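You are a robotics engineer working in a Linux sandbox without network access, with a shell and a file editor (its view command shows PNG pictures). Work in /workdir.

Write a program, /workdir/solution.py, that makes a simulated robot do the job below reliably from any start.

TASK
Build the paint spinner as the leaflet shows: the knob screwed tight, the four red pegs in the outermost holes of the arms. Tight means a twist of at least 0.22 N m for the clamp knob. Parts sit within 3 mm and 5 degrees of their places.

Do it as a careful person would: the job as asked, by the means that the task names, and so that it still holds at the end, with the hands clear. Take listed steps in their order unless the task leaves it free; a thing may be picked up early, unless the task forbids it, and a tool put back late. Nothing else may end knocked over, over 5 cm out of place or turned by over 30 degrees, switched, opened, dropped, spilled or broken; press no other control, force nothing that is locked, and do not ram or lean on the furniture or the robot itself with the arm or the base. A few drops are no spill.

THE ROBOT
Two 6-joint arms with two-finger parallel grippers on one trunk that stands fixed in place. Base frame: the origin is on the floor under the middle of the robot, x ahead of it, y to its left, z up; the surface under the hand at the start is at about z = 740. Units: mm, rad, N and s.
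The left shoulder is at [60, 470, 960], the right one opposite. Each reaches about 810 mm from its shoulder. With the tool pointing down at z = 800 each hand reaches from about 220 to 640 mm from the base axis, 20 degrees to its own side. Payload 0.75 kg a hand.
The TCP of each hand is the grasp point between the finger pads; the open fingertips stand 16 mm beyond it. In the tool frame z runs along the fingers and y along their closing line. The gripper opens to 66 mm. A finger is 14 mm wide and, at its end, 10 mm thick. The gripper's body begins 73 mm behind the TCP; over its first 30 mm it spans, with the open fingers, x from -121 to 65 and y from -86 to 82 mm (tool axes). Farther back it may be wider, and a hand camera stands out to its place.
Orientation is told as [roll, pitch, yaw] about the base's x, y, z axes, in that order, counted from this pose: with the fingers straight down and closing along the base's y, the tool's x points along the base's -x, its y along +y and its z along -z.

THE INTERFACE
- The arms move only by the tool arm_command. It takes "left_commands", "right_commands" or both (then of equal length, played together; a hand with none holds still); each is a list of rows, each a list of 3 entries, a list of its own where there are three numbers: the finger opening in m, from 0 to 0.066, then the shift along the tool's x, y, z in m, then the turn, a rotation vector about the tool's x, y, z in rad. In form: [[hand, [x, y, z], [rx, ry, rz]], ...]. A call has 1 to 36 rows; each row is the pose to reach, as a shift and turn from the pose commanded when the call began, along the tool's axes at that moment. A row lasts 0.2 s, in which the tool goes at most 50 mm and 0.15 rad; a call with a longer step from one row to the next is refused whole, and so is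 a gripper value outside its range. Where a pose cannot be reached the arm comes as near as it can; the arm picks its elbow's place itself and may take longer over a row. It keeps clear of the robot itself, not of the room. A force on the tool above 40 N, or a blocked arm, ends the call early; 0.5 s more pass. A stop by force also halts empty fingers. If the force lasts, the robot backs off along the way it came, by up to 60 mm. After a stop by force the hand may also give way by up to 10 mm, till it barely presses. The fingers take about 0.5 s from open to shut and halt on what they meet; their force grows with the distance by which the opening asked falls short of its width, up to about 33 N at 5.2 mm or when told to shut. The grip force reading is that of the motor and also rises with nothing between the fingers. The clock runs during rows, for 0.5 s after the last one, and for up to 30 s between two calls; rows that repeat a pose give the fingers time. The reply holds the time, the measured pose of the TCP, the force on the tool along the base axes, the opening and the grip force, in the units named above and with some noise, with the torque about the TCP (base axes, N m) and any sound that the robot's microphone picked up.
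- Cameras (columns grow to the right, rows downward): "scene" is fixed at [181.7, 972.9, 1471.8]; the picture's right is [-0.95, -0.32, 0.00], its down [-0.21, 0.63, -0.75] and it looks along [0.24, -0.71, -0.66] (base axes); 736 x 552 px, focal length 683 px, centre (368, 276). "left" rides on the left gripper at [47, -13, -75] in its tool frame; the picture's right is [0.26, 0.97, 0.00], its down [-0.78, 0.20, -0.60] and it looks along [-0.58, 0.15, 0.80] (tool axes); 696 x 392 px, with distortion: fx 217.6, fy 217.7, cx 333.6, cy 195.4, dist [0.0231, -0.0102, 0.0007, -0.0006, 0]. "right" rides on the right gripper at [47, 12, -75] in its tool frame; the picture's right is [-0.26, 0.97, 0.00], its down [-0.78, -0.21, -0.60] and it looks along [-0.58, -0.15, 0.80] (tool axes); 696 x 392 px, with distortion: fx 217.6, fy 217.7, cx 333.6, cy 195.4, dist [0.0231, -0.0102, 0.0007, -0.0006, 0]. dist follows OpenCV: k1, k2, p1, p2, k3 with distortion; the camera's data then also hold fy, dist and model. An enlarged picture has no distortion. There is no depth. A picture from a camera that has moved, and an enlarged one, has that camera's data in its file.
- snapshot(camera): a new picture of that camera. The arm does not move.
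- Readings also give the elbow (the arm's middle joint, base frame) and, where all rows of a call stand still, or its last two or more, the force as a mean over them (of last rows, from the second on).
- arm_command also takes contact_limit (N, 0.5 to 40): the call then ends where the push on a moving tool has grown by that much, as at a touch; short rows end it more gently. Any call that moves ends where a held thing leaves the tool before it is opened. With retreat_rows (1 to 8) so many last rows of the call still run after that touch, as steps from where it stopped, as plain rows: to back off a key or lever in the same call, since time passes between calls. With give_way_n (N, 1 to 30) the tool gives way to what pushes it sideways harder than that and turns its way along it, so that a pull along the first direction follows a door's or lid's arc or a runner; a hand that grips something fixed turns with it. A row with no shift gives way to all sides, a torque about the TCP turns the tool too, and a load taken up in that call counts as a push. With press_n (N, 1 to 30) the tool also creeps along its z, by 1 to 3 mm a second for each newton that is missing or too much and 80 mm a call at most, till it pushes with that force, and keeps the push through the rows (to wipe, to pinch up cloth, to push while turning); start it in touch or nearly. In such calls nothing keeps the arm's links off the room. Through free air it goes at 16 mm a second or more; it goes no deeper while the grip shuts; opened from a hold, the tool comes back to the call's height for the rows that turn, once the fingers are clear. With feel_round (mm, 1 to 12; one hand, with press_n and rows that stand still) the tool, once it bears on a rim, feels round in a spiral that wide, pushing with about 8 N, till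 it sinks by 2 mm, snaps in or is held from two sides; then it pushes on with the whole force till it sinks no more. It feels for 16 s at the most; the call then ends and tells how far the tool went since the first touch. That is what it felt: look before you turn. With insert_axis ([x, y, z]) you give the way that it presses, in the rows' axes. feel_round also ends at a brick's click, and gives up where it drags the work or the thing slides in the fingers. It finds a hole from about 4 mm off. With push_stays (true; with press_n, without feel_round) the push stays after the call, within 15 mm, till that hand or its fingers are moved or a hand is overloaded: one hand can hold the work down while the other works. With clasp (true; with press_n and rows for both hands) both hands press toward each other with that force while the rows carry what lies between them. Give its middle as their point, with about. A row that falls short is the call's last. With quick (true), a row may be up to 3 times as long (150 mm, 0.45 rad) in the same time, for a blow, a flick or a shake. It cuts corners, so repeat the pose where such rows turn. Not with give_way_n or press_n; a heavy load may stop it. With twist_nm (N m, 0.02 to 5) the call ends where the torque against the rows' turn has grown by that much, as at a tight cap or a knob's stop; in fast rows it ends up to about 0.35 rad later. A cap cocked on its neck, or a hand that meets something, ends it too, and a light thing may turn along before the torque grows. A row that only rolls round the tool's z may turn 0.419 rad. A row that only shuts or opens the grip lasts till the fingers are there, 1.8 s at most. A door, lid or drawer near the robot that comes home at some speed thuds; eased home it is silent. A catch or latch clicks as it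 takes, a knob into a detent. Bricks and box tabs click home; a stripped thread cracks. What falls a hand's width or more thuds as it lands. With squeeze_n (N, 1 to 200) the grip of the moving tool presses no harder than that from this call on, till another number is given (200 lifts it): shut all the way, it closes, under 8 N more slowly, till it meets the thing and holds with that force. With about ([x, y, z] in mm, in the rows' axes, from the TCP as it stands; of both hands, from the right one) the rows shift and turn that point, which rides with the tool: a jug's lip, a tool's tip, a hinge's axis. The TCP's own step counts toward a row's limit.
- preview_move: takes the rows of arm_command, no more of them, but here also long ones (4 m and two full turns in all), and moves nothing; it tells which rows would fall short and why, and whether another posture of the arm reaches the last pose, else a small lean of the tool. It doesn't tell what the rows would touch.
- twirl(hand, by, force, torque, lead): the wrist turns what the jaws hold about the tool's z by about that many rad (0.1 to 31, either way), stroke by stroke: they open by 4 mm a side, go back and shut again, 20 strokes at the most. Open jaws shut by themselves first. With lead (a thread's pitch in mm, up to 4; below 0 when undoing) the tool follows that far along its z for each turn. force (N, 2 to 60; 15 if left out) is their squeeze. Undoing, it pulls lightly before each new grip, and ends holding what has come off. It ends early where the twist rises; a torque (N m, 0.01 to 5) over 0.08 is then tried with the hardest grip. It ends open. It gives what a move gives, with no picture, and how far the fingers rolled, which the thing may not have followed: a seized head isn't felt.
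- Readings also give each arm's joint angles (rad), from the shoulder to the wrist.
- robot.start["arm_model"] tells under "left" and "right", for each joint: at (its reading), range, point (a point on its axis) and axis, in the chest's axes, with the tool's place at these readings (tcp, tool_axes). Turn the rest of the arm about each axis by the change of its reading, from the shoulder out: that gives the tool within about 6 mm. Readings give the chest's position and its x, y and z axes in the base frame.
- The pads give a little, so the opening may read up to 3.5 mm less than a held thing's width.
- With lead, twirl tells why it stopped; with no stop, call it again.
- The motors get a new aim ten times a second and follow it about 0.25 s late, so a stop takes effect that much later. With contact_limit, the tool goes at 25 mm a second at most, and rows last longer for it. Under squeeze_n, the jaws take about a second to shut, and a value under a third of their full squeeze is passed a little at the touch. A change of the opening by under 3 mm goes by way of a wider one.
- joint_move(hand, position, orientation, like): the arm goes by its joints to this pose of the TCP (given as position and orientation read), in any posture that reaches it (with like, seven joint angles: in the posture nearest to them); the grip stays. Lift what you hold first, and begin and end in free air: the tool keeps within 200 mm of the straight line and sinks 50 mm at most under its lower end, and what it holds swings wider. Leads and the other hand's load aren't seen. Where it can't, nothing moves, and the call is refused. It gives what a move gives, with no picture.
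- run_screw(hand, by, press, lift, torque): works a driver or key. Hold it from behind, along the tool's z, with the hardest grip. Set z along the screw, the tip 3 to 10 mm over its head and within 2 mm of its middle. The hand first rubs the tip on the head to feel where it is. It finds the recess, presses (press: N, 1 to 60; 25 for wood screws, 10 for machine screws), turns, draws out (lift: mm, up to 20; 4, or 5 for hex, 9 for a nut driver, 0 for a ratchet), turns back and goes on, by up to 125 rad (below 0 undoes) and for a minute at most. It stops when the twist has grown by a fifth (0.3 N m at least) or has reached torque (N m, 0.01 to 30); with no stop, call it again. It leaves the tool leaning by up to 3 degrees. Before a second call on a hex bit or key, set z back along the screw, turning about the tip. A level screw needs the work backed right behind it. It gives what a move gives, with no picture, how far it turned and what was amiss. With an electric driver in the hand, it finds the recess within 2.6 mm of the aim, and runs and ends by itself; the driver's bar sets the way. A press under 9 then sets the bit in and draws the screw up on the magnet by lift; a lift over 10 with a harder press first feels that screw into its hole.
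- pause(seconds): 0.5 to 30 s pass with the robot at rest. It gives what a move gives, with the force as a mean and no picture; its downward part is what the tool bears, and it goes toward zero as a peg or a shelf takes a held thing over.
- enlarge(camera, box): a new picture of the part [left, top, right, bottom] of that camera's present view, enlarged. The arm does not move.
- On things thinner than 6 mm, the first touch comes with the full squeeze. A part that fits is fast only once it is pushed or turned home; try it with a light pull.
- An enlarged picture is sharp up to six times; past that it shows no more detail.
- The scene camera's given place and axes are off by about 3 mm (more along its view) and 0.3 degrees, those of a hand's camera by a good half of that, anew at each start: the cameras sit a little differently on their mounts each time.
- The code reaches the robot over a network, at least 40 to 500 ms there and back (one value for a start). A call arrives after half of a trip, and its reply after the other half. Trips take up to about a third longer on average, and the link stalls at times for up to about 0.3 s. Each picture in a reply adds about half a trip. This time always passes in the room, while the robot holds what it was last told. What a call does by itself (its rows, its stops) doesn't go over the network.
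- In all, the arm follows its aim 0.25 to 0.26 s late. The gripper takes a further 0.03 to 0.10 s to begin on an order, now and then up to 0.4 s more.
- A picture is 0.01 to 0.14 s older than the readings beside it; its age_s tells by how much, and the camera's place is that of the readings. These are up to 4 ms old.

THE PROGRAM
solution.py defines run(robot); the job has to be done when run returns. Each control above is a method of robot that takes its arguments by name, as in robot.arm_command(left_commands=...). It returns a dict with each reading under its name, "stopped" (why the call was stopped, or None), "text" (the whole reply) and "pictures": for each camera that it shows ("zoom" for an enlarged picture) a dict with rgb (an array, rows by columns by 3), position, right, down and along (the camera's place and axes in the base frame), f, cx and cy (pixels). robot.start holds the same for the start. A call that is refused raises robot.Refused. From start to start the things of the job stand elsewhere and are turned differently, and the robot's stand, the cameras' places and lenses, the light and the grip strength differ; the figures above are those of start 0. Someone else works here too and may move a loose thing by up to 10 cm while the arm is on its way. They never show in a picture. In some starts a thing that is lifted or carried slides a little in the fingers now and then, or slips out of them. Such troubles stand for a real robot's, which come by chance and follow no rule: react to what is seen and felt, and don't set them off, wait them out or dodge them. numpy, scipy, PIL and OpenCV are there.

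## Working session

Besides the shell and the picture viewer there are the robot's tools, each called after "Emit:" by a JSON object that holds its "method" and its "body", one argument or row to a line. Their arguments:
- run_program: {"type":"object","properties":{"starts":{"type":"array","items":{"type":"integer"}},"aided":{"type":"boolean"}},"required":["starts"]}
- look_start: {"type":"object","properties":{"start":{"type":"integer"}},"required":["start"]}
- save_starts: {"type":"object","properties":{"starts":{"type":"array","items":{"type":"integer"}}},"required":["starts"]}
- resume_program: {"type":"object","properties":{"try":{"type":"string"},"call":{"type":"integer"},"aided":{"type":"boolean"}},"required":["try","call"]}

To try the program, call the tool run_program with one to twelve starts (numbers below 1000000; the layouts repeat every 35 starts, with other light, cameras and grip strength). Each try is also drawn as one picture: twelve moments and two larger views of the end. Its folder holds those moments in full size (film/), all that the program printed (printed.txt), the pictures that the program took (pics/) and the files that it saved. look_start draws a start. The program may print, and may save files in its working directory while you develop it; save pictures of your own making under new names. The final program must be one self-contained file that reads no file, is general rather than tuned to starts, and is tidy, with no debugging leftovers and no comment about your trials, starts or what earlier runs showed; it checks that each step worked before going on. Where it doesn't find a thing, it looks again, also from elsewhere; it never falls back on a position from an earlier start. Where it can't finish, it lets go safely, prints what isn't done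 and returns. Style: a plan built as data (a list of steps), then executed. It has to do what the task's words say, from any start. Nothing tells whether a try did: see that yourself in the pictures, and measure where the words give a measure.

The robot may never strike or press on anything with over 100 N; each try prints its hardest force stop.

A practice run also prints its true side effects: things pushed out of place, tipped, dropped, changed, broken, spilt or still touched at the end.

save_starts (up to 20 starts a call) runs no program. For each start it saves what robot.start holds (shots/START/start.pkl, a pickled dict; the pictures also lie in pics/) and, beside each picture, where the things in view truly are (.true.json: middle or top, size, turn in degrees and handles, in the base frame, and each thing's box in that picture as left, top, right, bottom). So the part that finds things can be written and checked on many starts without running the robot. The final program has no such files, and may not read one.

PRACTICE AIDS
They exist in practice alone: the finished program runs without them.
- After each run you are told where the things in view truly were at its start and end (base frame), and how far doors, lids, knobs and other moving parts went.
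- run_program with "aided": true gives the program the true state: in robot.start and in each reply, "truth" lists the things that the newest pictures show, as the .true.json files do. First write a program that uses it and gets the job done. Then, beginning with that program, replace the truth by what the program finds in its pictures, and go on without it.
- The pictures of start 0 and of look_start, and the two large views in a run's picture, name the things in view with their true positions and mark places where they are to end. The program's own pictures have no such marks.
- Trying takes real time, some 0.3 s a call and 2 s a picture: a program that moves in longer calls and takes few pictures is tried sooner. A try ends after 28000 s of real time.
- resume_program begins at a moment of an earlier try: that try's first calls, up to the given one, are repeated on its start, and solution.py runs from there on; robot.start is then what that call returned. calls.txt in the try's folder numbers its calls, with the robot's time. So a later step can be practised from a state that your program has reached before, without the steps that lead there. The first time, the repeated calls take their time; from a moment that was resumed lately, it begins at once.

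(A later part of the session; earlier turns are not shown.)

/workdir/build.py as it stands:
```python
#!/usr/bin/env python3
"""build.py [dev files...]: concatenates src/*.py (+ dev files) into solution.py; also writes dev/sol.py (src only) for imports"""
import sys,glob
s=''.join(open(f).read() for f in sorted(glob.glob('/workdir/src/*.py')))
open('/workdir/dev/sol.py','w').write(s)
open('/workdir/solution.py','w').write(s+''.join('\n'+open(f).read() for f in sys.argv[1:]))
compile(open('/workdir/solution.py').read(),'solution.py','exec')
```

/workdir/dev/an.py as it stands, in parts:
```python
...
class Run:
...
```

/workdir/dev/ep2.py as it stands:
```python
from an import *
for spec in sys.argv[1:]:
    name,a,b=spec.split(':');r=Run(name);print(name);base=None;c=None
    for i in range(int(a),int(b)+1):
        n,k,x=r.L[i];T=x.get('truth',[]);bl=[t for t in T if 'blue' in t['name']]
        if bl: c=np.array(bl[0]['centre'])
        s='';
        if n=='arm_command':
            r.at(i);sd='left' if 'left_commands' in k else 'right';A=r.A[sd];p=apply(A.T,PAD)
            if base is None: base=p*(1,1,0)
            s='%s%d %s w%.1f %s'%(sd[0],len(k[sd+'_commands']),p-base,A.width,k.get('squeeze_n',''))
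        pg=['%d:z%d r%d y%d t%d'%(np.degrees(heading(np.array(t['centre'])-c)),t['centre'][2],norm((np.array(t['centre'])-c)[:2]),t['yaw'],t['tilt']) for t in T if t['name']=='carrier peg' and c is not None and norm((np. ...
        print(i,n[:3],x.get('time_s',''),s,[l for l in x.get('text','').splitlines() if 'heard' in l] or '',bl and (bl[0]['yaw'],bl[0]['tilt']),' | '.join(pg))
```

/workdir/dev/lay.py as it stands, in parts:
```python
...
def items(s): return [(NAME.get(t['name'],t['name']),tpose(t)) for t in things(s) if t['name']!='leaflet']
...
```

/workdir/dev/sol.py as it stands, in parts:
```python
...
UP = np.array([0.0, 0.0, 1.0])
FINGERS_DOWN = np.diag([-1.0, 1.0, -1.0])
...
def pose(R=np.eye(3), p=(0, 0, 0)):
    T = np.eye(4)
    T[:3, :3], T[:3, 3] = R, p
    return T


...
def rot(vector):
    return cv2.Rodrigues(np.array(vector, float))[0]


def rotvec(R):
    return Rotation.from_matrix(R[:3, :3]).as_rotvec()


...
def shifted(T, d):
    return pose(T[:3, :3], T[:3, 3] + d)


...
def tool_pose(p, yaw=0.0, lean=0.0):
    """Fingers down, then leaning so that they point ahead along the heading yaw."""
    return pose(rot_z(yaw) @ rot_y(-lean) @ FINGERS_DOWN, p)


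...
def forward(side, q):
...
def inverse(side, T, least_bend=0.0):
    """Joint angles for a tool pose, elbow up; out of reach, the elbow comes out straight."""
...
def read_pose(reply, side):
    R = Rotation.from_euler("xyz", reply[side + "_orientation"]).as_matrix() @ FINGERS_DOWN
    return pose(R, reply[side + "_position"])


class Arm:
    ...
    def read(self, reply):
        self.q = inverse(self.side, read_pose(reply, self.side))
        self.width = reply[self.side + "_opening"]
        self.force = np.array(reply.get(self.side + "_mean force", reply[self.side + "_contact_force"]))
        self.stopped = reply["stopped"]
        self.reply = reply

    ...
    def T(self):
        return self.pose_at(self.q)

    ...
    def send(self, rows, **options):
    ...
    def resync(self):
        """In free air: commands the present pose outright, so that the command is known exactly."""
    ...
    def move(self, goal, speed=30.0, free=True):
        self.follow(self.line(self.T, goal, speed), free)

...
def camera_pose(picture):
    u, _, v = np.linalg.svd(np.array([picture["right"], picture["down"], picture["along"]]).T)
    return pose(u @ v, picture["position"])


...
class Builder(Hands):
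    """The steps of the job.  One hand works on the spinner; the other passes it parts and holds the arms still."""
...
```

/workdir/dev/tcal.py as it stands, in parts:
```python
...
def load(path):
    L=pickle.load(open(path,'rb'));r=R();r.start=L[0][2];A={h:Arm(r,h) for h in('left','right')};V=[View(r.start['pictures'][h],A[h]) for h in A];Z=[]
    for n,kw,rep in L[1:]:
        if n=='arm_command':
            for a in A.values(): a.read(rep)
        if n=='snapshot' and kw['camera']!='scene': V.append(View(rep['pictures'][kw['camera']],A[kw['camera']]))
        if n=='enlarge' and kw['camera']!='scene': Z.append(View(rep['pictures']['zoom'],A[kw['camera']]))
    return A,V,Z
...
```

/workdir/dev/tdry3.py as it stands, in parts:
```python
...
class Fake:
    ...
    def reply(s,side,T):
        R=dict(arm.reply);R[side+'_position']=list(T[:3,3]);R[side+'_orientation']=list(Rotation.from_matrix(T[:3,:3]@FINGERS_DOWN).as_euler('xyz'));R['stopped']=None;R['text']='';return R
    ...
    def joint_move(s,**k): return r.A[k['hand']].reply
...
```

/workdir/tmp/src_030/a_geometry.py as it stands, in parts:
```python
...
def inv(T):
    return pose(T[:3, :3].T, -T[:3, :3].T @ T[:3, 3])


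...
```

```bash
cd /workdir/dev; python ep2.py 032_start39:848:862 032_start58:912:922 032_start70:874:886 | cut -c1-210
```

```text
032_start39
848 enl    (-125.0, 0) -125:z837 r91 y124 t0 | -35:z837 r92 y141 t0 | 144:z837 r91 y-89 t0 | 54:z860 r91 y20 t1
849 arm 1413.8 l6 [  0.    0.  854.2] w14.3   (-125.0, 0) -125:z837 r91 y124 t0 | -35:z837 r92 y141 t0 | 144:z837 r91 y-89 t0 | 54:z850 r91 y20 t1
850 arm 1415.0 l2 [ -0.5  -0.7 854.1] w14.3   (-125.0, 0) -125:z837 r91 y124 t0 | -35:z837 r92 y141 t0 | 144:z837 r91 y-89 t0 | 55:z850 r91 y20 t1
851 arm 1416.2 l2 [ -0.    0.1 854.4] w14.3   (-125.0, 0) -125:z837 r91 y124 t0 | -35:z837 r92 y141 t0 | 144:z837 r91 y-89 t0 | 54:z850 r91 y20 t1
852 arm 1417.3 l2 [  0.5  -0.3 854.9] w15.5 1  (-125.0, 0) -125:z837 r91 y124 t0 | -35:z837 r92 y141 t0 | 144:z837 r91 y-89 t0 | 54:z851 r92 y20 t1
853 enl    (-125.0, 0) -125:z837 r91 y124 t0 | -35:z837 r92 y141 t0 | 144:z837 r91 y-89 t0 | 54:z851 r93 y20 t1
854 arm 1420.2 l6 [  0.5  -1.1 852.5] w15.5   (-125.0, 0) -125:z837 r91 y124 t0 | -35:z837 r92 y141 t0 | 144:z837 r91 y-89 t0 | 53:z849 r91 y20 t0
855 enl    (-125.0, 0) -125:z837 r91 y124 t0 | -35:z837 r92 y141 t0 | 144:z837 r91 y-89 t0 | 53:z849 r91 y20 t0
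856 arm 1423.0 l6 [ -0.1  -0.2 849. ] w15.5   (-125.0, 1) -125:z838 r91 y125 t1 | -35:z837 r91 y142 t1 | 145:z837 r92 y-89 t1 | 55:z845 r91 y20 t1
857 enl    (-124.0, 0) -124:z838 r91 y134 t1 | -33:z837 r91 y145 t2 | 144:z837 r92 y-91 t3 | 55:z844 r92 y20 t1
858 arm 1425.1 l3 [ -0.7  -0.1 845.3] w15.5  ['heard: thud'] (-124.0, 0) -110:z780 r100 y153 t89 | -34:z837 r92 y135 t0 | -167:z780 r110 y173 t90 | 56:z841 r91 y21 t1
859 enl    (-124.0, 0) -120:z780 r101 y-22 t90 | -34:z837 r92 y135 t0 | -167:z780 r106 y176 t90 | 56:z841 r91 y21 t1
860 arm 1427.2 l3 [ -0.8  -0.  842.8] w15.5   (-124.0, 0) -117:z780 r100 y-22 t90 | -34:z837 r92 y135 t0 | -167:z780 r104 y176 t90 | 56:z839 r91 y21 t1
861 enl    (-124.0, 0) -117:z780 r100 y-22 t90 | -34:z837 r92 y135 t0 | -167:z780 r104 y176 t90 | 56:z839 r91 y21 t1
862 arm 1429.1 l2 [ -1.1   0.2 842.5] w15.5   (-124.0, 0) -117:z780 r100 y-22 t90 | -33:z837 r91 y135 t0 | -167:z780 r104 y176 t90 | 56:z838 r91 y21 t1
032_start58
912 arm 1778.7 l2 [  0.    0.  851.4] w14.7   (-71.0, 0) 108:z849 r91 y-86 t0 | 18:z837 r92 y-71 t0 | -162:z837 r91 y87 t0
913 arm 1780.1 l2 [ -1.2   0.9 851.8] w14.7   (-71.0, 0) 108:z849 r92 y-86 t0 | 18:z837 r92 y-71 t0 | -162:z837 r91 y87 t0
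914 arm 1781.6 l2 [ -1.    1.7 851.7] w15.5 1  (-71.0, 0) 108:z849 r93 y-86 t0 | 18:z837 r92 y-71 t0 | -162:z837 r91 y87 t0
915 enl    (-71.0, 0) 108:z849 r93 y-86 t0 | 18:z837 r92 y-71 t0 | -162:z837 r91 y87 t0
916 arm 1784.4 l3 [ -0.5   0.6 850.4] w15.5   (-71.0, 0) 108:z847 r92 y-86 t0 | 18:z837 r92 y-71 t0 | -162:z837 r91 y87 t0
917 enl    (-71.0, 0) 108:z847 r92 y-86 t0 | 18:z837 r92 y-71 t0 | -162:z837 r91 y87 t0
918 arm 1787.2 l3 [ -0.4  -0.1 848.3] w15.5   (-71.0, 1) 108:z845 r90 y-86 t0 | 18:z837 r92 y-71 t1 | -161:z837 r91 y87 t1
919 enl    (-71.0, 1) 108:z845 r90 y-86 t0 | 18:z837 r92 y-71 t1 | -161:z837 r91 y87 t1
920 arm 1789.5 l2 [ -0.6   0.3 847.4] w15.5 4  (-71.0, 1) 108:z845 r90 y-86 t0 | 18:z837 r92 y-71 t1 | -161:z837 r91 y87 t1
921 arm 1792.3 l9 [ -0.7  -0.  853.7] w15.5  ['heard: thud'] (-71.0, 0) 109:z851 r92 y-86 t0 | 19:z837 r92 y-59 t0 | -34:z780 r77 y66 t90
922 arm 1793.8 l2 [ -0.2  -0.1 855.3] w14.7 200  (-71.0, 0) 109:z853 r92 y-86 t0 | 19:z837 r92 y-59 t0 | -34:z780 r77 y66 t90
032_start70
874 enl    (72.0, 0) -18:z837 r92 y38 t0 | 71:z843 r91 y-87 t2 | -107:z837 r92 y-79 t0
875 arm 1565.8 l3 [  0.    0.  840.7] w15.5   (72.0, 0) -18:z837 r91 y38 t0 | 72:z840 r92 y-87 t2 | -108:z837 r91 y-79 t0
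876 enl    (72.0, 0) -18:z837 r91 y38 t0 | 72:z840 r92 y-87 t2 | -108:z837 r91 y-79 t0
877 arm 1568.0 l3 [  0.3   0.1 838.8] w15.5   (72.0, 0) -18:z837 r91 y38 t0 | 71:z838 r91 y-87 t2 | -108:z837 r91 y-79 t0
878 enl    (72.0, 0) -18:z837 r91 y38 t0 | 71:z838 r92 y-87 t2 | -108:z837 r91 y-79 t0
879 arm 1570.0 l2 [  0.1   0.  837.8] w15.5   (72.0, 0) -17:z837 r91 y38 t0 | 71:z837 r92 y-87 t2 | -108:z838 r91 y-79 t0
880 enl    (72.0, 0) -17:z837 r91 y38 t0 | 71:z837 r92 y-87 t2 | -108:z838 r91 y-79 t0
881 arm 1572.0 l2 [ -0.2  -0.1 837.5] w15.5   (72.0, 1) -17:z837 r91 y38 t0 | 72:z836 r91 y-87 t2 | -107:z838 r91 y-79 t1
882 arm 1573.5 l2 [ -0.3  -0.7 837.6] w26.5   (74.0, 0) -16:z838 r92 y40 t6 | 73:z838 r91 y-87 t4 | -106:z838 r93 y-29 t6
883 arm 1576.2 l9 [ -0.6   0.1 882.5] w26.5   (76.0, 0) -14:z836 r91 y88 t3 | 75:z839 r90 y-48 t7 | -102:z840 r91 y45 t14
884 enl    (76.0, 0) -13:z837 r92 y94 t2 | 76:z837 r92 y-76 t0 | -59:z785 r106 y176 t98
885 arm 1580.0 l10 [ -6.3 -98.6 998. ] w26.5   (73.0, 0) -17:z838 r92 y16 t3 | 72:z841 r91 y-74 t10 | -40:z780 r95 y-42 t90
886 joi 1581.1   (74.0, 0) -15:z837 r91 y41 t0 | 74:z837 r92 y-70 t0 | -40:z780 r95 y-42 t90
```

```bash
cd /workdir/dev; cat entry.py; python -c "import mujoco" 2>&1 | tail -1
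```

```text
from an import *
rows=[]
for d in sorted(glob.glob('/workdir/runs/'+sys.argv[1])):
    name=os.path.basename(d);r=Run(name);tr=open(r.dir+'/trace.txt').read().splitlines()
    C=[int(l.split()[0]) for l in tr if 'check_seated' in l or 'line_up' in l or 'free_hand' in l or 'INJECT' in l]
    for l in tr:
        if ' ease_in ' not in l: continue
        e=int(l.split()[0]);at=np.array(eval(l.split('peg')[1]),float);end=min([c for c in C if c>e] or [len(r.L)-1]);seq=[];ih=None
        V=[x.split()[3:] for x in tr if 'VARIANT' in x and int(x.split()[0])<=e]
        for i in range(e+1,end+1):
            if r.L[i][0]!='enlarge': continue
            P=[f for f in r.F if f[0]==i and f[1]=='peg'];A=[f for f in r.F if f[0]==i and 'arm' in f[1]]
            if not A: continue
            v=r.view(i)
            if P: ih=inv(v.tool)@max(P,key=lambda f:f[4])[3]
            if ih is None:
                f=[f for f in r.F if f[0]<=e and f[1]=='peg'][-1];ih=inv(r.view(f[0]).tool)@f[3]
            peg=v.tool@ih;T=A[0][3];hole=apply(T,at);out=unit((T[:3,:3]@at)*(1,1,0));tan=np.cross(UP,out);off=peg[:3,3]-hole
            t=r.L[i][2]['truth'];bl=[x for x in t if 'blue' in x['name']];tp=r.truth(i,'peg',peg[:3,3]+20*UP)
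            seq.append(dict(i=i,rad=off@out,tan=off@tan,z=off[2],dip=(apply(A[0][2],at)-hole)[2],tilt=bl[0]['tilt'] if bl else -1,h=tp['centre'][2]-837,sup=A[0][4],meas=bool(P),ptilt=tp['tilt'],
                 sight=unit((hole-v.eye)*(1,1,0)),out=out,tanv=tan,sh=unit((hole-SHOULDER['left'])*(1,1,0)),tool=v.tool,peg=peg,hole=hole,q=v.q))
        rows.append((name,e,V[-1] if V else ['nat','1'],seq))
pickle.dump(rows,open('/workdir/tmp/entry.pkl','wb'))
```

```bash
cd /workdir/dev; cp ../tmp/entry.pkl ../tmp/entry031.pkl; timeout 400 python entry.py '032_*'; cp ../tmp/entry.pkl ../tmp/entry032.pkl; python - <<'E'
import pickle,numpy as np
for name,e,V,seq in pickle.load(open('../tmp/entry032.pkl','rb')):
    s=[x for x in seq if 5.5<x['z']<12.7]
    if not s: continue
    a=np.degrees(np.arccos(abs(s[0]['out']@s[0]['sh'])))
    print(name[9:],e,'a%2.0f'%a,'C' if any(x['tilt']>0 for x in s) else ' ',' '.join('%.1f(%+.1f,%+.1f)%s'%(x['z'],x['rad'],x['tan'],'D%.1f'%x['dip'] if abs(x['dip'])>.6 else '') for x in s[-6:]))
E
```

```text
39 617 a 2   10.9(+0.0,-0.7) 7.0(-0.1,+0.1)
39 663 a 4 C 11.6(+1.5,+0.4) 11.5(+1.5,+0.2) 10.8(+1.2,-0.4) 11.0(+0.7,-0.5) 8.0(-0.3,+0.1) 5.6(+0.4,+0.4)
39 763 a75   11.3(+0.7,-0.5) 8.0(+0.1,-0.1) 6.7(-0.1,-0.3)
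39 848 a80   12.2(-0.2,-0.3) 7.8(+0.2,-0.1)
45 545 a58   11.5(+0.5,-0.4) 8.7(+0.4,+0.3) 7.3(+0.4,+0.4)
45 594 a36   10.7(-0.5,+0.1) 11.2(+0.4,-0.2) 9.5(+0.6,-0.1)D0.7 9.1(+0.4,+0.3)D0.8 7.0(+0.4,+0.4)
45 687 a36 C 12.5(-0.9,-0.8) 11.6(-0.1,+0.2) 10.5(+0.9,+0.0)D1.6
45 707 a35   11.6(+0.1,+0.3) 8.2(-0.3,-0.6) 5.9(-0.4,-0.6)
45 796 a57   11.4(+0.6,+0.2) 8.3(+0.3,+0.1) 6.0(-0.1,-0.0)
51 593 a 6   8.6(-0.2,+0.3)
51 645 a 9   11.3(+1.3,-0.8) 9.8(+1.3,-0.1)D-1.1 11.3(+1.1,+0.6) 11.3(+0.8,+0.5) 8.4(+0.3,-0.4) 6.0(-0.2,-0.6)D-1.1
51 744 a72   11.2(-0.1,-0.6) 9.3(+0.2,-0.2) 7.7(-0.3,-0.8)D1.0
51 839 a87   9.4(-0.3,-0.0) 7.9(-0.2,+0.3) 6.0(-0.1,+0.2)
55 647 a30 C 11.1(+0.1,+0.4) 9.1(+0.5,+0.3) 8.9(+0.6,+0.2) 8.6(+0.5,+0.4)D1.3
55 670 a30   12.0(-1.1,+0.5) 10.3(-0.2,+0.0) 7.9(+0.2,+0.5) 6.3(-0.3,+0.4)
55 734 a18   11.8(+0.1,+0.4) 10.8(+1.4,-0.3) 8.6(-0.3,+0.3) 6.9(-0.4,+0.3)
55 825 a56   11.6(+0.5,+0.3) 9.5(+0.4,+0.3)D0.6 8.6(+0.3,+0.3) 7.1(+0.3,+0.3)
55 920 a81   11.5(+0.5,-1.4) 10.4(+0.5,-0.1) 8.1(+0.5,-0.1) 6.0(+0.5,-0.0)
57 647 a10   12.5(-0.3,-0.7) 12.4(+0.1,-0.3) 8.8(+0.4,-0.2) 6.1(-0.2,-0.2)
57 698 a16 C 10.5(+0.0,-0.1) 10.5(-1.2,+0.1)D0.9 8.9(+0.1,-0.0) 9.3(+0.2,+0.2)D0.9 8.3(+0.1,+0.1) 6.1(-0.2,+0.0)
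57 762 a65   9.6(-0.4,-0.0) 9.8(-0.2,-0.1) 9.7(+0.2,+1.1) 7.9(-0.2,+0.0) 6.3(+0.2,+0.6)
57 854 a86   12.1(+0.2,-0.6) 8.6(+0.4,+0.5) 6.4(+0.4,+0.5)
58 643 a20 C 12.0(+0.5,+0.6) 9.6(+0.5,+0.1) 7.7(+0.2,+0.0)
58 691 a77   10.2(+0.9,-0.7)D0.8 10.2(+1.1,-0.3) 12.0(+1.4,-0.2)D0.7 12.6(+1.2,+0.9) 10.3(+0.8,-0.7) 7.2(+0.3,+0.6)
58 795 a50   10.9(+0.2,-0.1) 8.3(+0.5,+0.0) 5.6(+0.5,+0.1)
58 891 a35 C 10.7(+1.1,+1.2)D0.8 10.7(+1.4,+0.8)D1.4
58 910 a36 C 11.3(+0.1,+0.0) 10.2(-0.7,+0.3)D1.1
58 929 a36   11.6(-0.0,-0.4) 11.0(+1.5,+0.7) 10.5(+0.5,+0.7) 9.2(-0.3,+0.2) 8.3(+0.2,+0.5) 6.1(+0.3,+0.3)
58 1135 a26   11.6(+0.4,+0.8) 8.4(-0.4,+0.2) 6.4(+0.0,+0.4)
58 1282 a38 C 12.1(-0.6,-0.4) 11.7(-0.2,+0.2) 9.1(+0.7,-0.2)D0.9
70 638 a32   10.5(+0.5,+0.1) 9.2(+0.3,+0.3) 8.1(+0.3,+0.5) 5.7(+0.4,+0.6)
70 691 a20   10.8(-0.3,+0.9) 9.8(-0.6,+0.8) 10.6(-0.5,-0.1) 10.6(-0.2,-0.3) 7.2(+0.3,-0.1)
70 778 a55   10.3(-0.1,-1.0) 8.1(-0.0,-0.6) 6.4(+0.3,-0.5)
70 865 a79   11.6(+0.6,+0.8) 8.6(+0.2,+0.4)
75 699 a12 C 9.6(-0.5,-0.6) 10.4(-1.3,-0.6)D1.1
75 806 a18 C 11.4(+0.9,-1.1) 11.6(+1.0,-0.1) 11.3(+0.5,-0.5) 9.9(-0.4,-0.3)D1.1
75 827 a19   11.0(+0.5,-0.5) 8.9(+0.4,-0.2) 7.8(+0.4,-0.2) 5.8(+0.5,-0.1)
75 921 a63   11.4(+0.8,+0.5) 8.3(-0.3,-0.4) 6.7(-0.3,-0.6)
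75 1012 a84   11.4(+1.2,+0.5) 10.9(+0.7,+0.7) 8.8(-0.1,-0.2) 6.9(-0.2,+0.1)
79 665 a24   11.3(+0.9,+0.0) 11.2(+0.6,-1.2) 9.9(+0.5,-0.3) 8.6(+0.3,+0.3) 6.4(+0.2,+0.4)
79 724 a38   12.4(+0.9,-1.2) 10.8(+0.9,-1.4) 9.8(+0.7,-0.7) 8.4(+0.1,+0.4) 7.0(-0.1,+0.6)
79 815 a49   11.8(-0.0,+0.1) 7.5(-0.3,-0.4)
79 898 a71   10.6(+1.1,+0.7) 10.7(+0.6,+0.2) 9.5(-0.3,-0.0) 7.8(-0.1,+0.6)
81 758 a 0   12.5(+1.4,+0.1) 12.1(+1.1,+0.2) 11.9(+0.1,+0.2) 10.8(-0.5,-0.1)D0.6 9.2(-0.3,-0.0) 5.9(-0.4,+0.0)
81 855 a 0 C 12.7(+0.5,-1.3) 12.5(-0.7,-0.2) 11.3(+0.3,-0.1) 9.7(+0.8,-0.1)D2.2
81 876 a 1   10.3(-1.0,-0.1) 11.5(+2.0,-0.4) 10.6(-0.9,-0.0) 9.9(+0.2,-0.3) 9.4(-0.7,-0.1) 7.7(-0.6,-0.1)
81 981 a76   11.7(-0.5,-2.2) 9.4(-0.4,-0.0) 10.4(+0.3,-0.6) 7.8(-0.3,+0.3)
81 1079 a81 C 11.5(+0.5,+0.4)D2.0
81 1096 a81   9.7(+0.1,+0.1) 8.7(-0.1,+0.3) 7.6(-0.3,+0.1) 6.2(-0.4,+0.3)
```

```bash
cd /workdir/dev; cat > jit.py <<'E'
from an import *
rows=[]
for d in sorted(glob.glob('/workdir/runs/03[12]_*')):
    name=os.path.basename(d);r=Run(name);tr=open(r.dir+'/trace.txt').read().splitlines()
    C=[int(l.split()[0]) for l in tr if 'check_seated' in l or 'line_up' in l or 'free_hand' in l or 'INJECT' in l]
    A=r.A['left']
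    def q(i):
        n,k,x=r.L[i]
        if 'left_position' in x: return inverse('left',read_pose(x,'left'))
        p=list(x['pictures'].values())[0];return inverse('left',camera_pose(p)@inv(A.given_mount))
    for l in tr:
        if ' ease_in ' not in l: continue
        e=int(l.split()[0]);end=min([c for c in C if c>e] or [len(r.L)-1])
        for i in range(e+1,end):
            n,k,x=r.L[i]
            if n=='arm_command' and 'left_commands' in k:
                q0=q(i-1);q1=q(i);q2=q(i+1) if r.L[i+1][0]=='enlarge' else None
                R=k['left_commands'];T=forward('left',q0)
                dq=np.array([inverse('left',T@pose(rot(w[2]),1000*np.array(w[1])))-q0 for w in R])
                rows.append(dict(run=name,i=i,e=e,q0=q0,q1=q1,q2=q2,dq=dq,prev=r.L[i-1][0],sq=k.get('squeeze_n'),t=x['time_s']))
pickle.dump(rows,open('/workdir/tmp/jit.pkl','wb'))
E
timeout 500 python jit.py; python - <<'E'
import pickle,numpy as np
np.set_printoptions(precision=2,suppress=True,linewidth=200)
R=pickle.load(open('../tmp/jit.pkl','rb'));print(len(R))
Z=[r for r in R if abs(r['dq']).max()<1e-6]
d=np.array([r['q1']-r['q0'] for r in Z])*1000
print('zero cmd',len(Z),'mean',d.mean(0),'sd',d.std(0),'median abs',np.median(abs(d),0))
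for x in d[:14]: print(x)
d=np.array([r['q2']-r['q1'] for r in R if r['q2'] is not None])*1000
print('call->picture',len(d),'mean',d.mean(0),'sd',d.std(0),'median abs',np.median(abs(d),0))
for x in d[:14]: print(x)
E
```

```text
1803
zero cmd 333 mean [ 0.07 -0.06  0.09 -0.19 -0.5   0.4 ] sd [1.15 1.92 2.47 2.58 3.09 3.04] median abs [0.47 0.69 1.18 1.25 1.55 1.45]
[ 2.83  0.7  -3.01 -6.12  2.52  4.36]
[-0.1   3.41 -3.67 -1.08  0.43  0.93]
[ 0.23 -2.06  1.78 -4.27 -0.94 -0.91]
[-0.11 -4.56  5.01  6.48 -6.21 -1.44]
[ 0.08 -1.53  1.9  -0.2  -2.36  0.06]
[ 0.   -1.27  1.26 -2.11 -1.93 -0.83]
[-0.69 -0.39  0.54  1.35 -2.15 -1.54]
[-0.04  0.13  4.53 -8.75 -4.26  6.2 ]
[ 0.23 -0.87  1.18  2.24 -0.93 -1.  ]
[ 0.08 -0.56  0.2  -5.03  9.39  1.17]
[ 0.95 -2.24  5.76  2.96 -3.31 -0.68]
[-0.07 -0.46 -2.99 -1.19  1.76  0.55]
[-0.13  0.48  3.41  2.99 -5.7   5.71]
[-0.08  0.59 -0.73 -0.02  0.14 -0.06]
call->picture 1118 mean [ 0.17 -0.22  0.43 -0.29  0.09  0.3 ] sd [1.67 2.14 3.52 1.74 2.63 2.32] median abs [1.02 1.47 2.3  1.26 1.71 1.43]
[-0.39 -4.83  7.56  1.46 -2.87 -0.74]
[-0.76 -4.03  6.99  2.35 -3.44 -2.04]
[-0.15 -3.09  4.65  0.56 -1.43 -0.48]
[ 0.33 -5.4   9.03  0.55 -3.8  -0.51]
[ 0.17 -4.71  7.71  1.19 -3.23 -1.79]
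[ 0.13 -3.65  5.81  1.14 -2.32 -1.23]
[-0.4  -2.76  2.96  1.6  -0.1  -0.75]
[-0.49 -4.88  8.24  1.26 -3.22 -2.37]
[ 0.11 -4.02  6.06  1.06 -3.24 -0.16]
[-0.12 -4.13  6.83  1.65 -2.16 -0.44]
[-0.05 -3.55  5.16  1.87 -1.89 -0.63]
[-0.2  -4.01  7.5   1.04 -2.7  -0.48]
[-0.35 -2.82  3.86  0.72 -1.73 -1.86]
[-0.06 -4.81  8.03  0.57 -3.22 -1.58]
```

```bash
cd /workdir/dev; python - <<'E'
from an import *
np.set_printoptions(precision=1,suppress=True,linewidth=220)
r=Run('032_start39');A=r.A['left']
prev=None
for i in list(range(663,692))+list(range(849,865)):
    n,k,x=r.L[i]
    if 'left_position' in x:
        T=read_pose(x,'left');J=np.array(x['left_joint angles'])[[0,1,3,4,5,6]]*1000
        print(i,n[:3],len(k.get('left_commands',[])),'Z' if abs(np.array([w[1] for w in k.get('left_commands',[[0,[1]]])])).max()<1e-7 else ' ',np.array(x['left_position']),np.array(x['left_orientation'])*1000,'J',J,'q',inverse('left',T)*1000)
    else:
        p=list(x['pictures'].values())[0];T=camera_pose(p)@inv(A.given_mount)
        print(i,n[:3],'   ',T[:3,3],Rotation.from_matrix(T[:3,:3]@FINGERS_DOWN).as_euler('xyz')*1000,'%45s'%'','q',inverse('left',T)*1000)
print(r.L[853][2].keys(),{k:v for k,v in list(r.L[853][2]['pictures'].values())[0].items() if k!='rgb'})
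print(r.L[852][2]['left_position'],r.L[852][2]['left_orientation'],r.L[852][2]['left_joint angles'])
E
```

```text
663 enl     [322.6 264.3 870.6] [  -26.2  -213.9 -2537.2]                                               q [-554.1  180.4 2028.9 -213.2 1053.4 2103. ]
664 arm 6   [323.4 263.8 862. ] [  -26.  -213. -2536.] J [  555.   201.  2035.   215.  1028. -2108.] q [-554.5  200.1 2035.5 -216.  1026.8 2107.6]
665 arm 2   [322.7 265.  861. ] [  -30.  -223. -2536.] J [  548.   204.  2035.   223.  1031. -2119.] q [-548.5  203.9 2035.9 -223.2 1032.3 2118.2]
666 arm 2   [323.8 265.4 861.3] [  -30.  -218. -2538.] J [  548.   204.  2033.   216.  1033. -2117.] q [-548.6  203.9 2033.7 -217.6 1032.2 2116.6]
667 arm 2 Z [324.7 265.6 861.4] [  -31.  -215. -2538.] J [  550.   204.  2032.   213.  1031. -2114.] q [-548.5  205.1 2031.  -213.8 1033.  2114.4]
668 enl     [323.7 265.2 861.5] [  -32.5  -211.4 -2537.4]                                               q [-553.   202.7 2033.3 -210.1 1031.6 2107.4]
669 arm 3   [325.3 263.9 858.8] [  -35.  -216. -2538.] J [  552.   216.  2025.   213.  1031. -2112.] q [-552.1  216.5 2025.  -213.7 1031.  2111.8]
670 enl     [324.6 263.4 859. ] [  -37.   -214.5 -2538.4]                                               q [-555.5  215.8 2025.  -211.4 1032.1 2107.6]
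671 arm 3   [326.1 262.6 858.1] [  -32.  -217. -2538.] J [  553.   220.  2025.   216.  1025. -2114.] q [-552.9  220.4 2022.1 -216.7 1027.8 2112.9]
672 enl     [325.2 262.3 858.1] [  -32.6  -214.3 -2537.2]                                               q [-556.3  218.1 2025.  -214.4 1025.6 2107.6]
673 arm 3   [325.3 263.2 858.4] [  -31.  -217. -2541.] J [  553.   218.  2026.   215.  1026. -2115.] q [-552.6  216.9 2026.1 -216.9 1027.  2116.3]
674 enl     [324.4 262.8 858.8] [  -33.6  -214.9 -2541.2]                                               q [-556.4  215.5 2026.6 -213.6 1028.6 2110.8]
675 arm 3   [325.5 263.3 857.1] [  -28.  -217. -2545.] J [  552.   218.  2028.   218.  1021. -2122.] q [-551.6  218.9 2028.6 -218.5 1020.9 2122.8]
676 enl     [324.6 263.1 857. ] [  -31.1  -216.2 -2544.2]                                               q [-554.6  218.6 2029.6 -216.6 1021.8 2118.2]
677 arm 3   [324.8 264.6 858.5] [  -33.  -215. -2543.] J [  552.   213.  2030.   211.  1026. -2117.] q [-551.6  214.2 2029.5 -213.3 1027.5 2117.4]
678 enl     [323.9 264.3 858.8] [  -34.8  -212.7 -2543.2]                                               q [-555.2  212.3 2030.8 -210.4 1027.9 2112.3]
679 arm 2   [324.  264.9 859.4] [  -36.  -218. -2543.] J [  552.   213.  2028.   213.  1035. -2117.] q [-551.2  212.5 2028.9 -214.1 1033.9 2117.8]
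680 enl     [323.2 264.5 859.9] [  -37.9  -215.2 -2543.3]                                               q [-555.2  210.4 2029.4 -210.5 1035.  2112. ]
681 arm 2   [324.2 265.  859.2] [  -38.  -220. -2543.] J [  550.   215.  2026.   213.  1037. -2119.] q [-550.2  214.8 2026.7 -214.7 1036.8 2119.3]
682 enl     [323.4 264.8 859.6] [  -39.5  -217.2 -2543.2]                                               q [-553.6  212.2 2028.3 -211.4 1037.  2114.1]
683 arm 2   [324.8 265.4 858.6] [  -38.  -220. -2543.] J [  548.   216.  2026.   213.  1037. -2122.] q [-548.3  216.9 2026.1 -214.6 1035.6 2121.3]
684 enl     [324.1 265.1 858.9] [  -40.4  -218.  -2543.6]                                               q [-551.8  215.8 2026.3 -211.5 1037.1 2116.6]
685 arm 2   [325.3 265.2 858.7] [  -38.  -220. -2543.] J [  548.   218.  2025.   213.  1037. -2122.] q [-548.1  218.1 2023.8 -214.4 1036.7 2121.2]
686 enl     [324.5 264.8 859.1] [  -39.6  -217.8 -2543.6]                                               q [-551.6  216.3 2024.7 -211.6 1037.4 2116.7]
687 arm 3   [326.3 264.4 856. ] [  -37.  -220. -2541.] J [  548.   227.  2023.   215.  1028. -2122.] q [-548.2  226.5 2022.5 -216.2 1028.6 2121.5]
688 enl     [325.3 264.1 856.2] [  -39.4  -217.7 -2541.7]                                               q [-552.   224.8 2023.9 -213.  1029.1 2116.6]
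689 arm 3   [325.7 264.  853.9] [  -38.  -220. -2545.] J [  552.   232.  2025.   215.  1023. -2122.] q [-550.5  231.  2024.5 -216.2 1023.3 2124.3]
690 enl     [324.6 263.4 853.9] [  -40.8  -217.9 -2544.3]                                               q [-555.1  230.2 2025.7 -213.3 1023.4 2117.5]
691 arm 3   [325.7 264.1 850.7] [  -38.  -218. -2547.] J [  552.   237.  2028.   215.  1014. -2126.] q [-551.4  237.4 2028.2 -215.3 1012.7 2126.6]
849 arm 6   [458.7 278.8 865.9] [  89.   37. -977.] J [ 490.  422. 1653. -110. 1061. -436.] q [-490.4  421.8 1652.2  110.  1061.2  434.8]
850 arm 2   [458.2 278.3 865.7] [  81.   35. -972.] J [ 489.  422. 1653. -103. 1063. -436.] q [-488.4  422.7 1650.9  100.7 1063.4  436.3]
851 arm 2   [458.7 279.  866.1] [  87.   37. -974.] J [ 489.  422. 1651. -108. 1063. -435.] q [-489.3  421.8 1651.2  107.8 1063.1  434.2]
852 arm 2 Z [459.1 278.5 866.6] [  89.   33. -976.] J [ 490.  421. 1651. -110. 1061. -435.] q [-489.8  420.1 1652.2  107.9 1059.2  435.3]
853 enl     [459.2 278.5 867. ] [  93.6   36.6 -974.5]                                               q [-492.3  420.5 1650.5  114.5 1062.2  428.6]
854 arm 6   [459.  277.6 864.3] [  92.   30. -974.] J [ 492.  422. 1656. -110. 1049. -431.] q [-492.3  422.5 1657.   110.1 1048.5  428.8]
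855 enl     [458.8 276.9 864.7] [  92.3   30.  -975. ]                                               q [-494.   422.  1656.3  110.4 1049.6  428. ]
856 arm 6   [458.4 278.4 860.8] [  91.   31. -976.] J [ 492.  428. 1662. -110. 1040. -431.] q [-491.1  426.3 1664.1  110.2 1038.8  430.9]
857 enl     [458.1 278.  860.4] [  90.7   34.3 -975.7]                                               q [-492.8  428.4 1662.1  111.5 1041.9  428.6]
858 arm 3   [457.8 278.5 857. ] [  89.   33. -976.] J [ 492.  433. 1669. -110. 1031. -431.] q [-491.2  432.4 1668.4  109.7 1031.1  430.3]
859 enl     [457.3 278.1 857.5] [  89.6   34.5 -976.3]                                               q [-493.2  431.5 1668.1  111.1 1033.6  428.2]
860 arm 3   [457.7 278.5 854.5] [  89.   33. -977.] J [ 492.  436. 1670. -110. 1025. -431.] q [-491.3  436.2 1671.5  110.2 1024.1  430.3]
861 enl     [457.3 277.9 854.5] [  89.7   34.3 -976.8]                                               q [-493.4  436.5 1671.2  111.6 1025.2  427.4]
862 arm 2   [457.4 278.7 854.2] [  89.   35. -977.] J [ 492.  438. 1672. -112. 1026. -429.] q [-491.6  436.7 1671.8  111.2 1025.1  429.6]
863 arm 2 Z [457.4 278.6 854.2] [  89.   35. -977.] J [ 492.  436. 1672. -110. 1025. -429.] q [-491.8  436.9 1671.6  111.2 1025.2  429.4]
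864 arm 9   [456.8 279.9 899.8] [  94.   35. -969.] J [ 492.  365. 1618. -110. 1150. -435.] q [-491.9  364.  1620.7  109.2 1146.9  434.3]
dict_keys(['stopped', 'text', '2.61 times; it has an f, cx and cy of its own', 'truth', 'pictures']) {'position': array([417.7, 304.7, 942.1]), 'right': array([0.7, 0.7, 0.1]), 'down': array([ 0.6, -0.6,  0.6]), 'along': array([ 0.5, -0.3, -0.8]), 'f': 568.1, 'cx': 352.9, 'cy': 330.4, 'age_s': 0.043}
[459.1, 278.5, 866.6] [0.089, 0.033, -0.976] [0.49, 0.421, 0.0, 1.651, -0.11, 1.061, -0.435]
```

```bash
cd /workdir/dev; timeout 250 python rattle.py '031_*' > ../tmp/r31.txt 2>&1; grep -v " 0 j3" ../tmp/r31.txt | grep "t[0-9]\|\*" | cut -c1-170; grep -c j3 ../tmp/r31.txt; python - <<'E'
from an import *
np.set_printoptions(precision=2,suppress=True,linewidth=220)
for name in('032_start39','031_start36','032_start58','032_start70'):
    r=Run(name);D={'left':[],'right':[]}
    for i in range(2,600):
        n,k,x=r.L[i]
        if n in('snapshot','enlarge') and 'left_position' in r.L[i-1][2]:
            s=k['camera'];p=list(x['pictures'].values())[0];M=inv(r.A[s].given_mount)@inv(read_pose(r.L[i-1][2],s))@camera_pose(p)
            E=inv(read_pose(r.L[i-1][2],s))@camera_pose(p)@inv(r.A[s].given_mount)
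            D[s].append(np.r_[E[:3,3],rotvec(E)*1000])
    for s in D: print(name,s,len(D[s]),'first8',np.median(D[s][:8],0),'all',np.median(D[s],0),'mad',1.48*np.median(abs(D[s]-np.median(D[s],0)),0))
E
```

```text
== 031_start36
923 nat 2 j3 1.88 sight   87 steep 30 lean  8 | 11/93 8/93t1 4/93t1 2/93 2/93 0/93 0/93
1044 nat 2 j3 1.28 sight -100 steep 16 lean 10 | 11/92 10/92 10/92 7/92 4/92 4/92 2/92 0/92 -2/92t2 -1/92t1 0/92 0/92 0/92
1144 1.5/3 1 j3 1.36 sight  -86 steep 19 lean  6 | 9/92 9/92 6/92*9 3/92 1/92 0/92
== 031_start37
706 nat 1 j3 1.86 sight  -89 steep 22 lean  0 | 10/91 6/90t3 6/90t3
731 nat 1 j3 1.86 sight  -90 steep 23 lean  0 | 11/93 11/92 10/91 7/91t1 7/93
750 nat 1 j3 1.86 sight  -91 steep 23 lean  0 | 9/92t1 7/92 5/91 2/91 0/91 0/92 0/92 0/92
983 -1.5/1 3 j3 1.89 sight -180 steep 24 lean  2 | 8/92t1 6/92t1 5/92t1
1007 1.5/3 3 j3 1.86 sight  -90 steep 21 lean  1 | 11/93 11/92 9/91 6/92t2 6/92t2 *8
1052 -1.5/1 3 j3 1.81 sight -178 steep 20 lean  3 | 10/92 10/92 9/90t1 9/92*6 5/92 3/92 0/92
1080 1.5/3 3 j3 1.84 sight  -86 steep 19 lean  5 | 10/93 10/93 7/91 4/91t1 2/92
1179 1.5/1 3 j3 1.86 sight  -88 steep 22 lean  0 | 10/93 10/93 10/93 7/92t1 7/92t1
== 031_start41
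862 nat 2 j3 1.92 sight   85 steep 38 lean 17 | 10/90 8/91t1 7/91t2 *34
1007 -1.5/1 3 j3 1.19 sight   -1 steep 22 lean  2 | 8/90t2 11/93 11/95 11/94 5/93 1/93 -1/92t1 2/92 -1/92t1
1044 1.5/3 3 j3 1.22 sight  -74 steep 20 lean  4 | 11/91 11/91 8/91t1 8/91t2
1064 -1.5/1 3 j3 1.11 sight    0 steep 19 lean  5 | 11/91 11/90 9/90t1 9/90t2
1086 1.5/3 3 j3 1.21 sight  -74 steep 20 lean  4 | 11/90 8/90t2 8/90t2
== 031_start48
1032 -1.5/1 3 j3 1.58 sight    2 steep 22 lean  1 | 9/93 7/92t1 7/93t1
== 031_start49
1253 -1.5/3 3 j3 1.53 sight   -0 steep 22 lean  1 | 11/91 11/93 8/91 7/92t1 5/92 2/92 0/92
== 031_start50
== 031_start53
739 nat 1 j3 2.21 sight   89 steep 28 lean  8 | 11/91 8/91t1 5/91t3 5/92t3
764 nat 1 j3 2.22 sight   91 steep 28 lean  8 | 10/93t1 6/92 3/92 3/92 2/92 0/91 0/91
811 nat 2 j3 1.68 sight  -88 steep 20 lean  1 | 10/91 11/91 10/91 9/91t1 9/92 7/91 3/92 -1/91 1/92 0/92 0/92
1026 1.5/3 3 j3 1.58 sight   93 steep 19 lean  3 | 11/93 8/92t1 6/92t1 3/92 0/91
1157 1.5/1 3 j3 1.61 sight   92 steep 21 lean  1 | 9/92 8/91t1 5/91t3 5/92t3 *31 *27 *23
== 031_start54
860 nat 3 j3 1.73 sight  -92 steep 15 lean  9 | 10/93 10/93 8/93 4/92 2/92 0/91 -1/92t1 0/93 0/93
919 1.5/3 3 j3 1.33 sight  -87 steep 22 lean  1 | 10/90 8/92t1 8/91t1
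943 -1.5/1 3 j3 1.31 sight    4 steep 22 lean  1 | 11/91 7/91t2 7/91t3
== 031_start56
595 nat 1 j3 2.31 sight   88 steep 37 lean 16 | 11/94 10/94 10/94 7/92t1 7/93t1
616 nat 1 j3 2.31 sight   88 steep 37 lean 16 | 11/93 11/92 10/92 7/91t2 6/91t2
637 nat 1 j3 2.31 sight   88 steep 37 lean 17 | 11/92 10/91t1 10/92t1
747 nat 2 j3 1.95 sight   86 steep 31 lean  9 | 11/92 10/93 8/93t1 5/92 2/93 1/93 1/92 0/92 0/92
1042 1.5/1 3 j3 2.19 sight  -93 steep 25 lean  2 | 10/94 8/92t1 5/93 3/93 1/93
1114 1.5/1 3 j3 2.18 sight  -90 steep 24 lean  1 | 10/92 7/91t2 7/91t2 *21 *47 *999
1137 1.5/1 2 j3 2.17 sight  -90 steep 24 lean  0 | 11/92 10/92 7/92t2 7/92t2 *5
1156 1.5/1 2 j3 2.17 sight  -90 steep 24 lean  0 | 10/93 7/92t1 7/92t1
== 031_start77
772 nat 2 j3 1.93 sight   86 steep 28 lean  8 | 11/90 11/91 10/92 9/93 8/94t1 8/93t1
929 1.5/3 3 j3 2.33 sight   91 steep 22 lean  1 | 10/92 8/91t1 5/92*58 3/92
1044 -1.5/3 3 j3 2.27 sight -178 steep 16 lean  7 | 10/93 8/92t1 6/92*22 3/92 1/92
126
032_start39 left 61 first8 [-0.05 -0.27 -0.49 -0.33  0.06  0.54] all [-0.22 -0.33 -0.4  -0.69  0.65  0.48] mad [0.36 0.21 0.16 0.69 1.5  0.79]
032_start39 right 20 first8 [ 0.01  0.03 -0.03 -0.36 -0.84  1.25] all [ 0.36  0.04 -0.03  0.8  -0.73  0.99] mad [0.97 0.2  0.28 1.7  0.76 0.92]
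031_start36 left 68 first8 [-0.36  0.01 -0.35  1.26 -0.46 -0.67] all [-0.55 -0.28 -0.19  1.61 -0.74 -0.75] mad [0.58 0.29 0.17 0.94 0.67 0.48]
031_start36 right 20 first8 [ 0.26  0.06  0.03  0.2  -0.59  0.24] all [ 0.82 -0.14 -0.   -0.1  -1.16  0.38] mad [0.74 0.49 0.2  1.03 0.81 1.29]
032_start58 left 62 first8 [-0.5  -0.15 -0.02  1.05 -1.67 -1.33] all [-0.34 -0.36 -0.03  0.57 -2.21 -0.78] mad [0.29 0.37 0.31 0.87 1.17 0.81]
032_start58 right 20 first8 [-0.43  0.34 -0.2  -0.78 -0.12 -0.74] all [-0.39  0.28 -0.11 -0.78 -0.12 -0.42] mad [0.65 0.7  0.33 1.23 1.49 0.61]
032_start70 left 56 first8 [-0.03  0.01 -0.2   1.03 -0.95  0.79] all [-0.06  0.2  -0.29  1.68 -1.1   0.51] mad [0.25 0.22 0.24 1.14 0.74 0.71]
032_start70 right 32 first8 [-0.39  0.03 -0.15  0.12  0.85  0.08] all [-1.22 -0.27 -0.07 -0.34  0.72  0.06] mad [0.32 0.4  0.21 0.8  0.81 0.85]
```

```bash
cd /workdir/dev; python - <<'E'
from an import *
np.set_printoptions(precision=2,suppress=True,linewidth=220)
import collections
D=collections.defaultdict(list)
for name in('032_start39','031_start36','032_start58','032_start70','032_start45'):
    r=Run(name);last=None
    for i in range(2,min(len(r.L),1000)):
        n,k,x=r.L[i]
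        if 'left_position' not in x: continue
        if last is not None:
            for s in('left','right'):
                J=lambda x:np.array(x[s+'_joint angles'])[[0,1,3,4,5,6]]*1000
                rows=k.get(s+'_commands')
                if n=='arm_command':
                    kind='idle' if rows is None else 'zero' if abs(np.array([w[1]+w[2] for w in rows])).max()<1e-7 else None
                    if kind=='zero': kind+='_after_'+last[0][:3]+('_grip' if abs(x[s+'_opening']-last[1][s+'_opening'])>3 else '_same')
                else: kind=n if n=='pause' else None
                if kind: D[kind].append(np.r_[J(x)-J(last[1]),np.array(x[s+'_position'])-last[1][s+'_position']])
        last=(n,x)
for k,v in D.items():
    v=np.array(v);v=v[abs(v).max(1)<30];print(k,len(v),'sd',v.std(0),'share moved',(abs(v[:,:6])>0.5).mean(0))
E
```

```text
idle 3584 sd [0.75 0.52 0.37 0.47 0.46 0.66 0.4  0.2  0.15] share moved [0.03 0.07 0.03 0.02 0.04 0.02]
zero_after_joi_grip 105 sd [0.34 0.74 2.01 1.62 2.89 0.45 0.35 0.35 0.54] share moved [0.03 0.19 0.38 0.39 0.46 0.06]
zero_after_arm_grip 372 sd [0.93 0.78 1.42 2.33 1.95 6.47 0.36 0.33 0.31] share moved [0.2  0.14 0.27 0.53 0.34 0.59]
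zero_after_joi_same 69 sd [0.12 0.62 1.16 0.69 1.12 0.12 0.13 0.13 0.27] share moved [0.01 0.14 0.25 0.14 0.2  0.01]
zero_after_arm_same 36 sd [0.9  1.46 1.3  2.68 1.65 2.51 0.47 0.36 0.71] share moved [0.25 0.58 0.44 0.53 0.5  0.47]
```

```bash
cd /workdir; cat > tmp/exp_j.py <<'E'


import pickle
def run(robot):
    B=Builder(robot);A=B.arms[0];LOG=[]
    def rec(tag,rep=None):
        rep=rep or A.reply
        LOG.append((tag,np.array(rep['left_joint angles']),np.array(rep['left_position']),np.array(rep['left_orientation']),rep['time_s'],A.command.copy()))
    home=tool_pose((430,200,900),-0.6)
    def go():
        A.move(shifted(home,30*UP));A.resync();A.move(home,8);rec('go')
    def step(d,reps,**k):
        D=inv(A.command)@shifted(A.command,d)
        A.send([[0.066,list(D[:3,3]/1000),[0,0,0]]]*reps,**k)
    def jm(d):
        T=shifted(A.command,d)
        A.read(robot.joint_move(hand='left',position=list(T[:3,3]),like=list(A.reply['left_joint angles']),orientation=list(Rotation.from_matrix(T[:3,:3]@FINGERS_DOWN).as_euler('xyz'))));A.command=T
    which=int(abs(robot.start['left_position'][0])*10)%1000
    print(which)
    try:
        go()
        for _ in range(8):
            step(-1*UP,2);rec('a_step')
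            for _ in range(2): step(0*UP,2);rec('a_zero')
        go()
        for _ in range(16): step(-1*UP,1);rec('b_step1')
        go()
        for _ in range(16): step(-1*UP,5);rec('c_step5')
        go()
        for _ in range(16): jm(-1*UP);rec('d_jm')
        go()
        for _ in range(16): step(-1*UP,2,contact_limit=40);rec('e_limit')
        go()
        for _ in range(16): step(-1*UP,2,quick=True);rec('f_quick')
        go()
        for _ in range(16): A.move(shifted(A.T,-1*UP),1.5);rec('g_move')
    finally: pickle.dump(LOG,open('j.pkl','wb'))
E
./build.py tmp/exp_j.py
```

```text
(no output)
```

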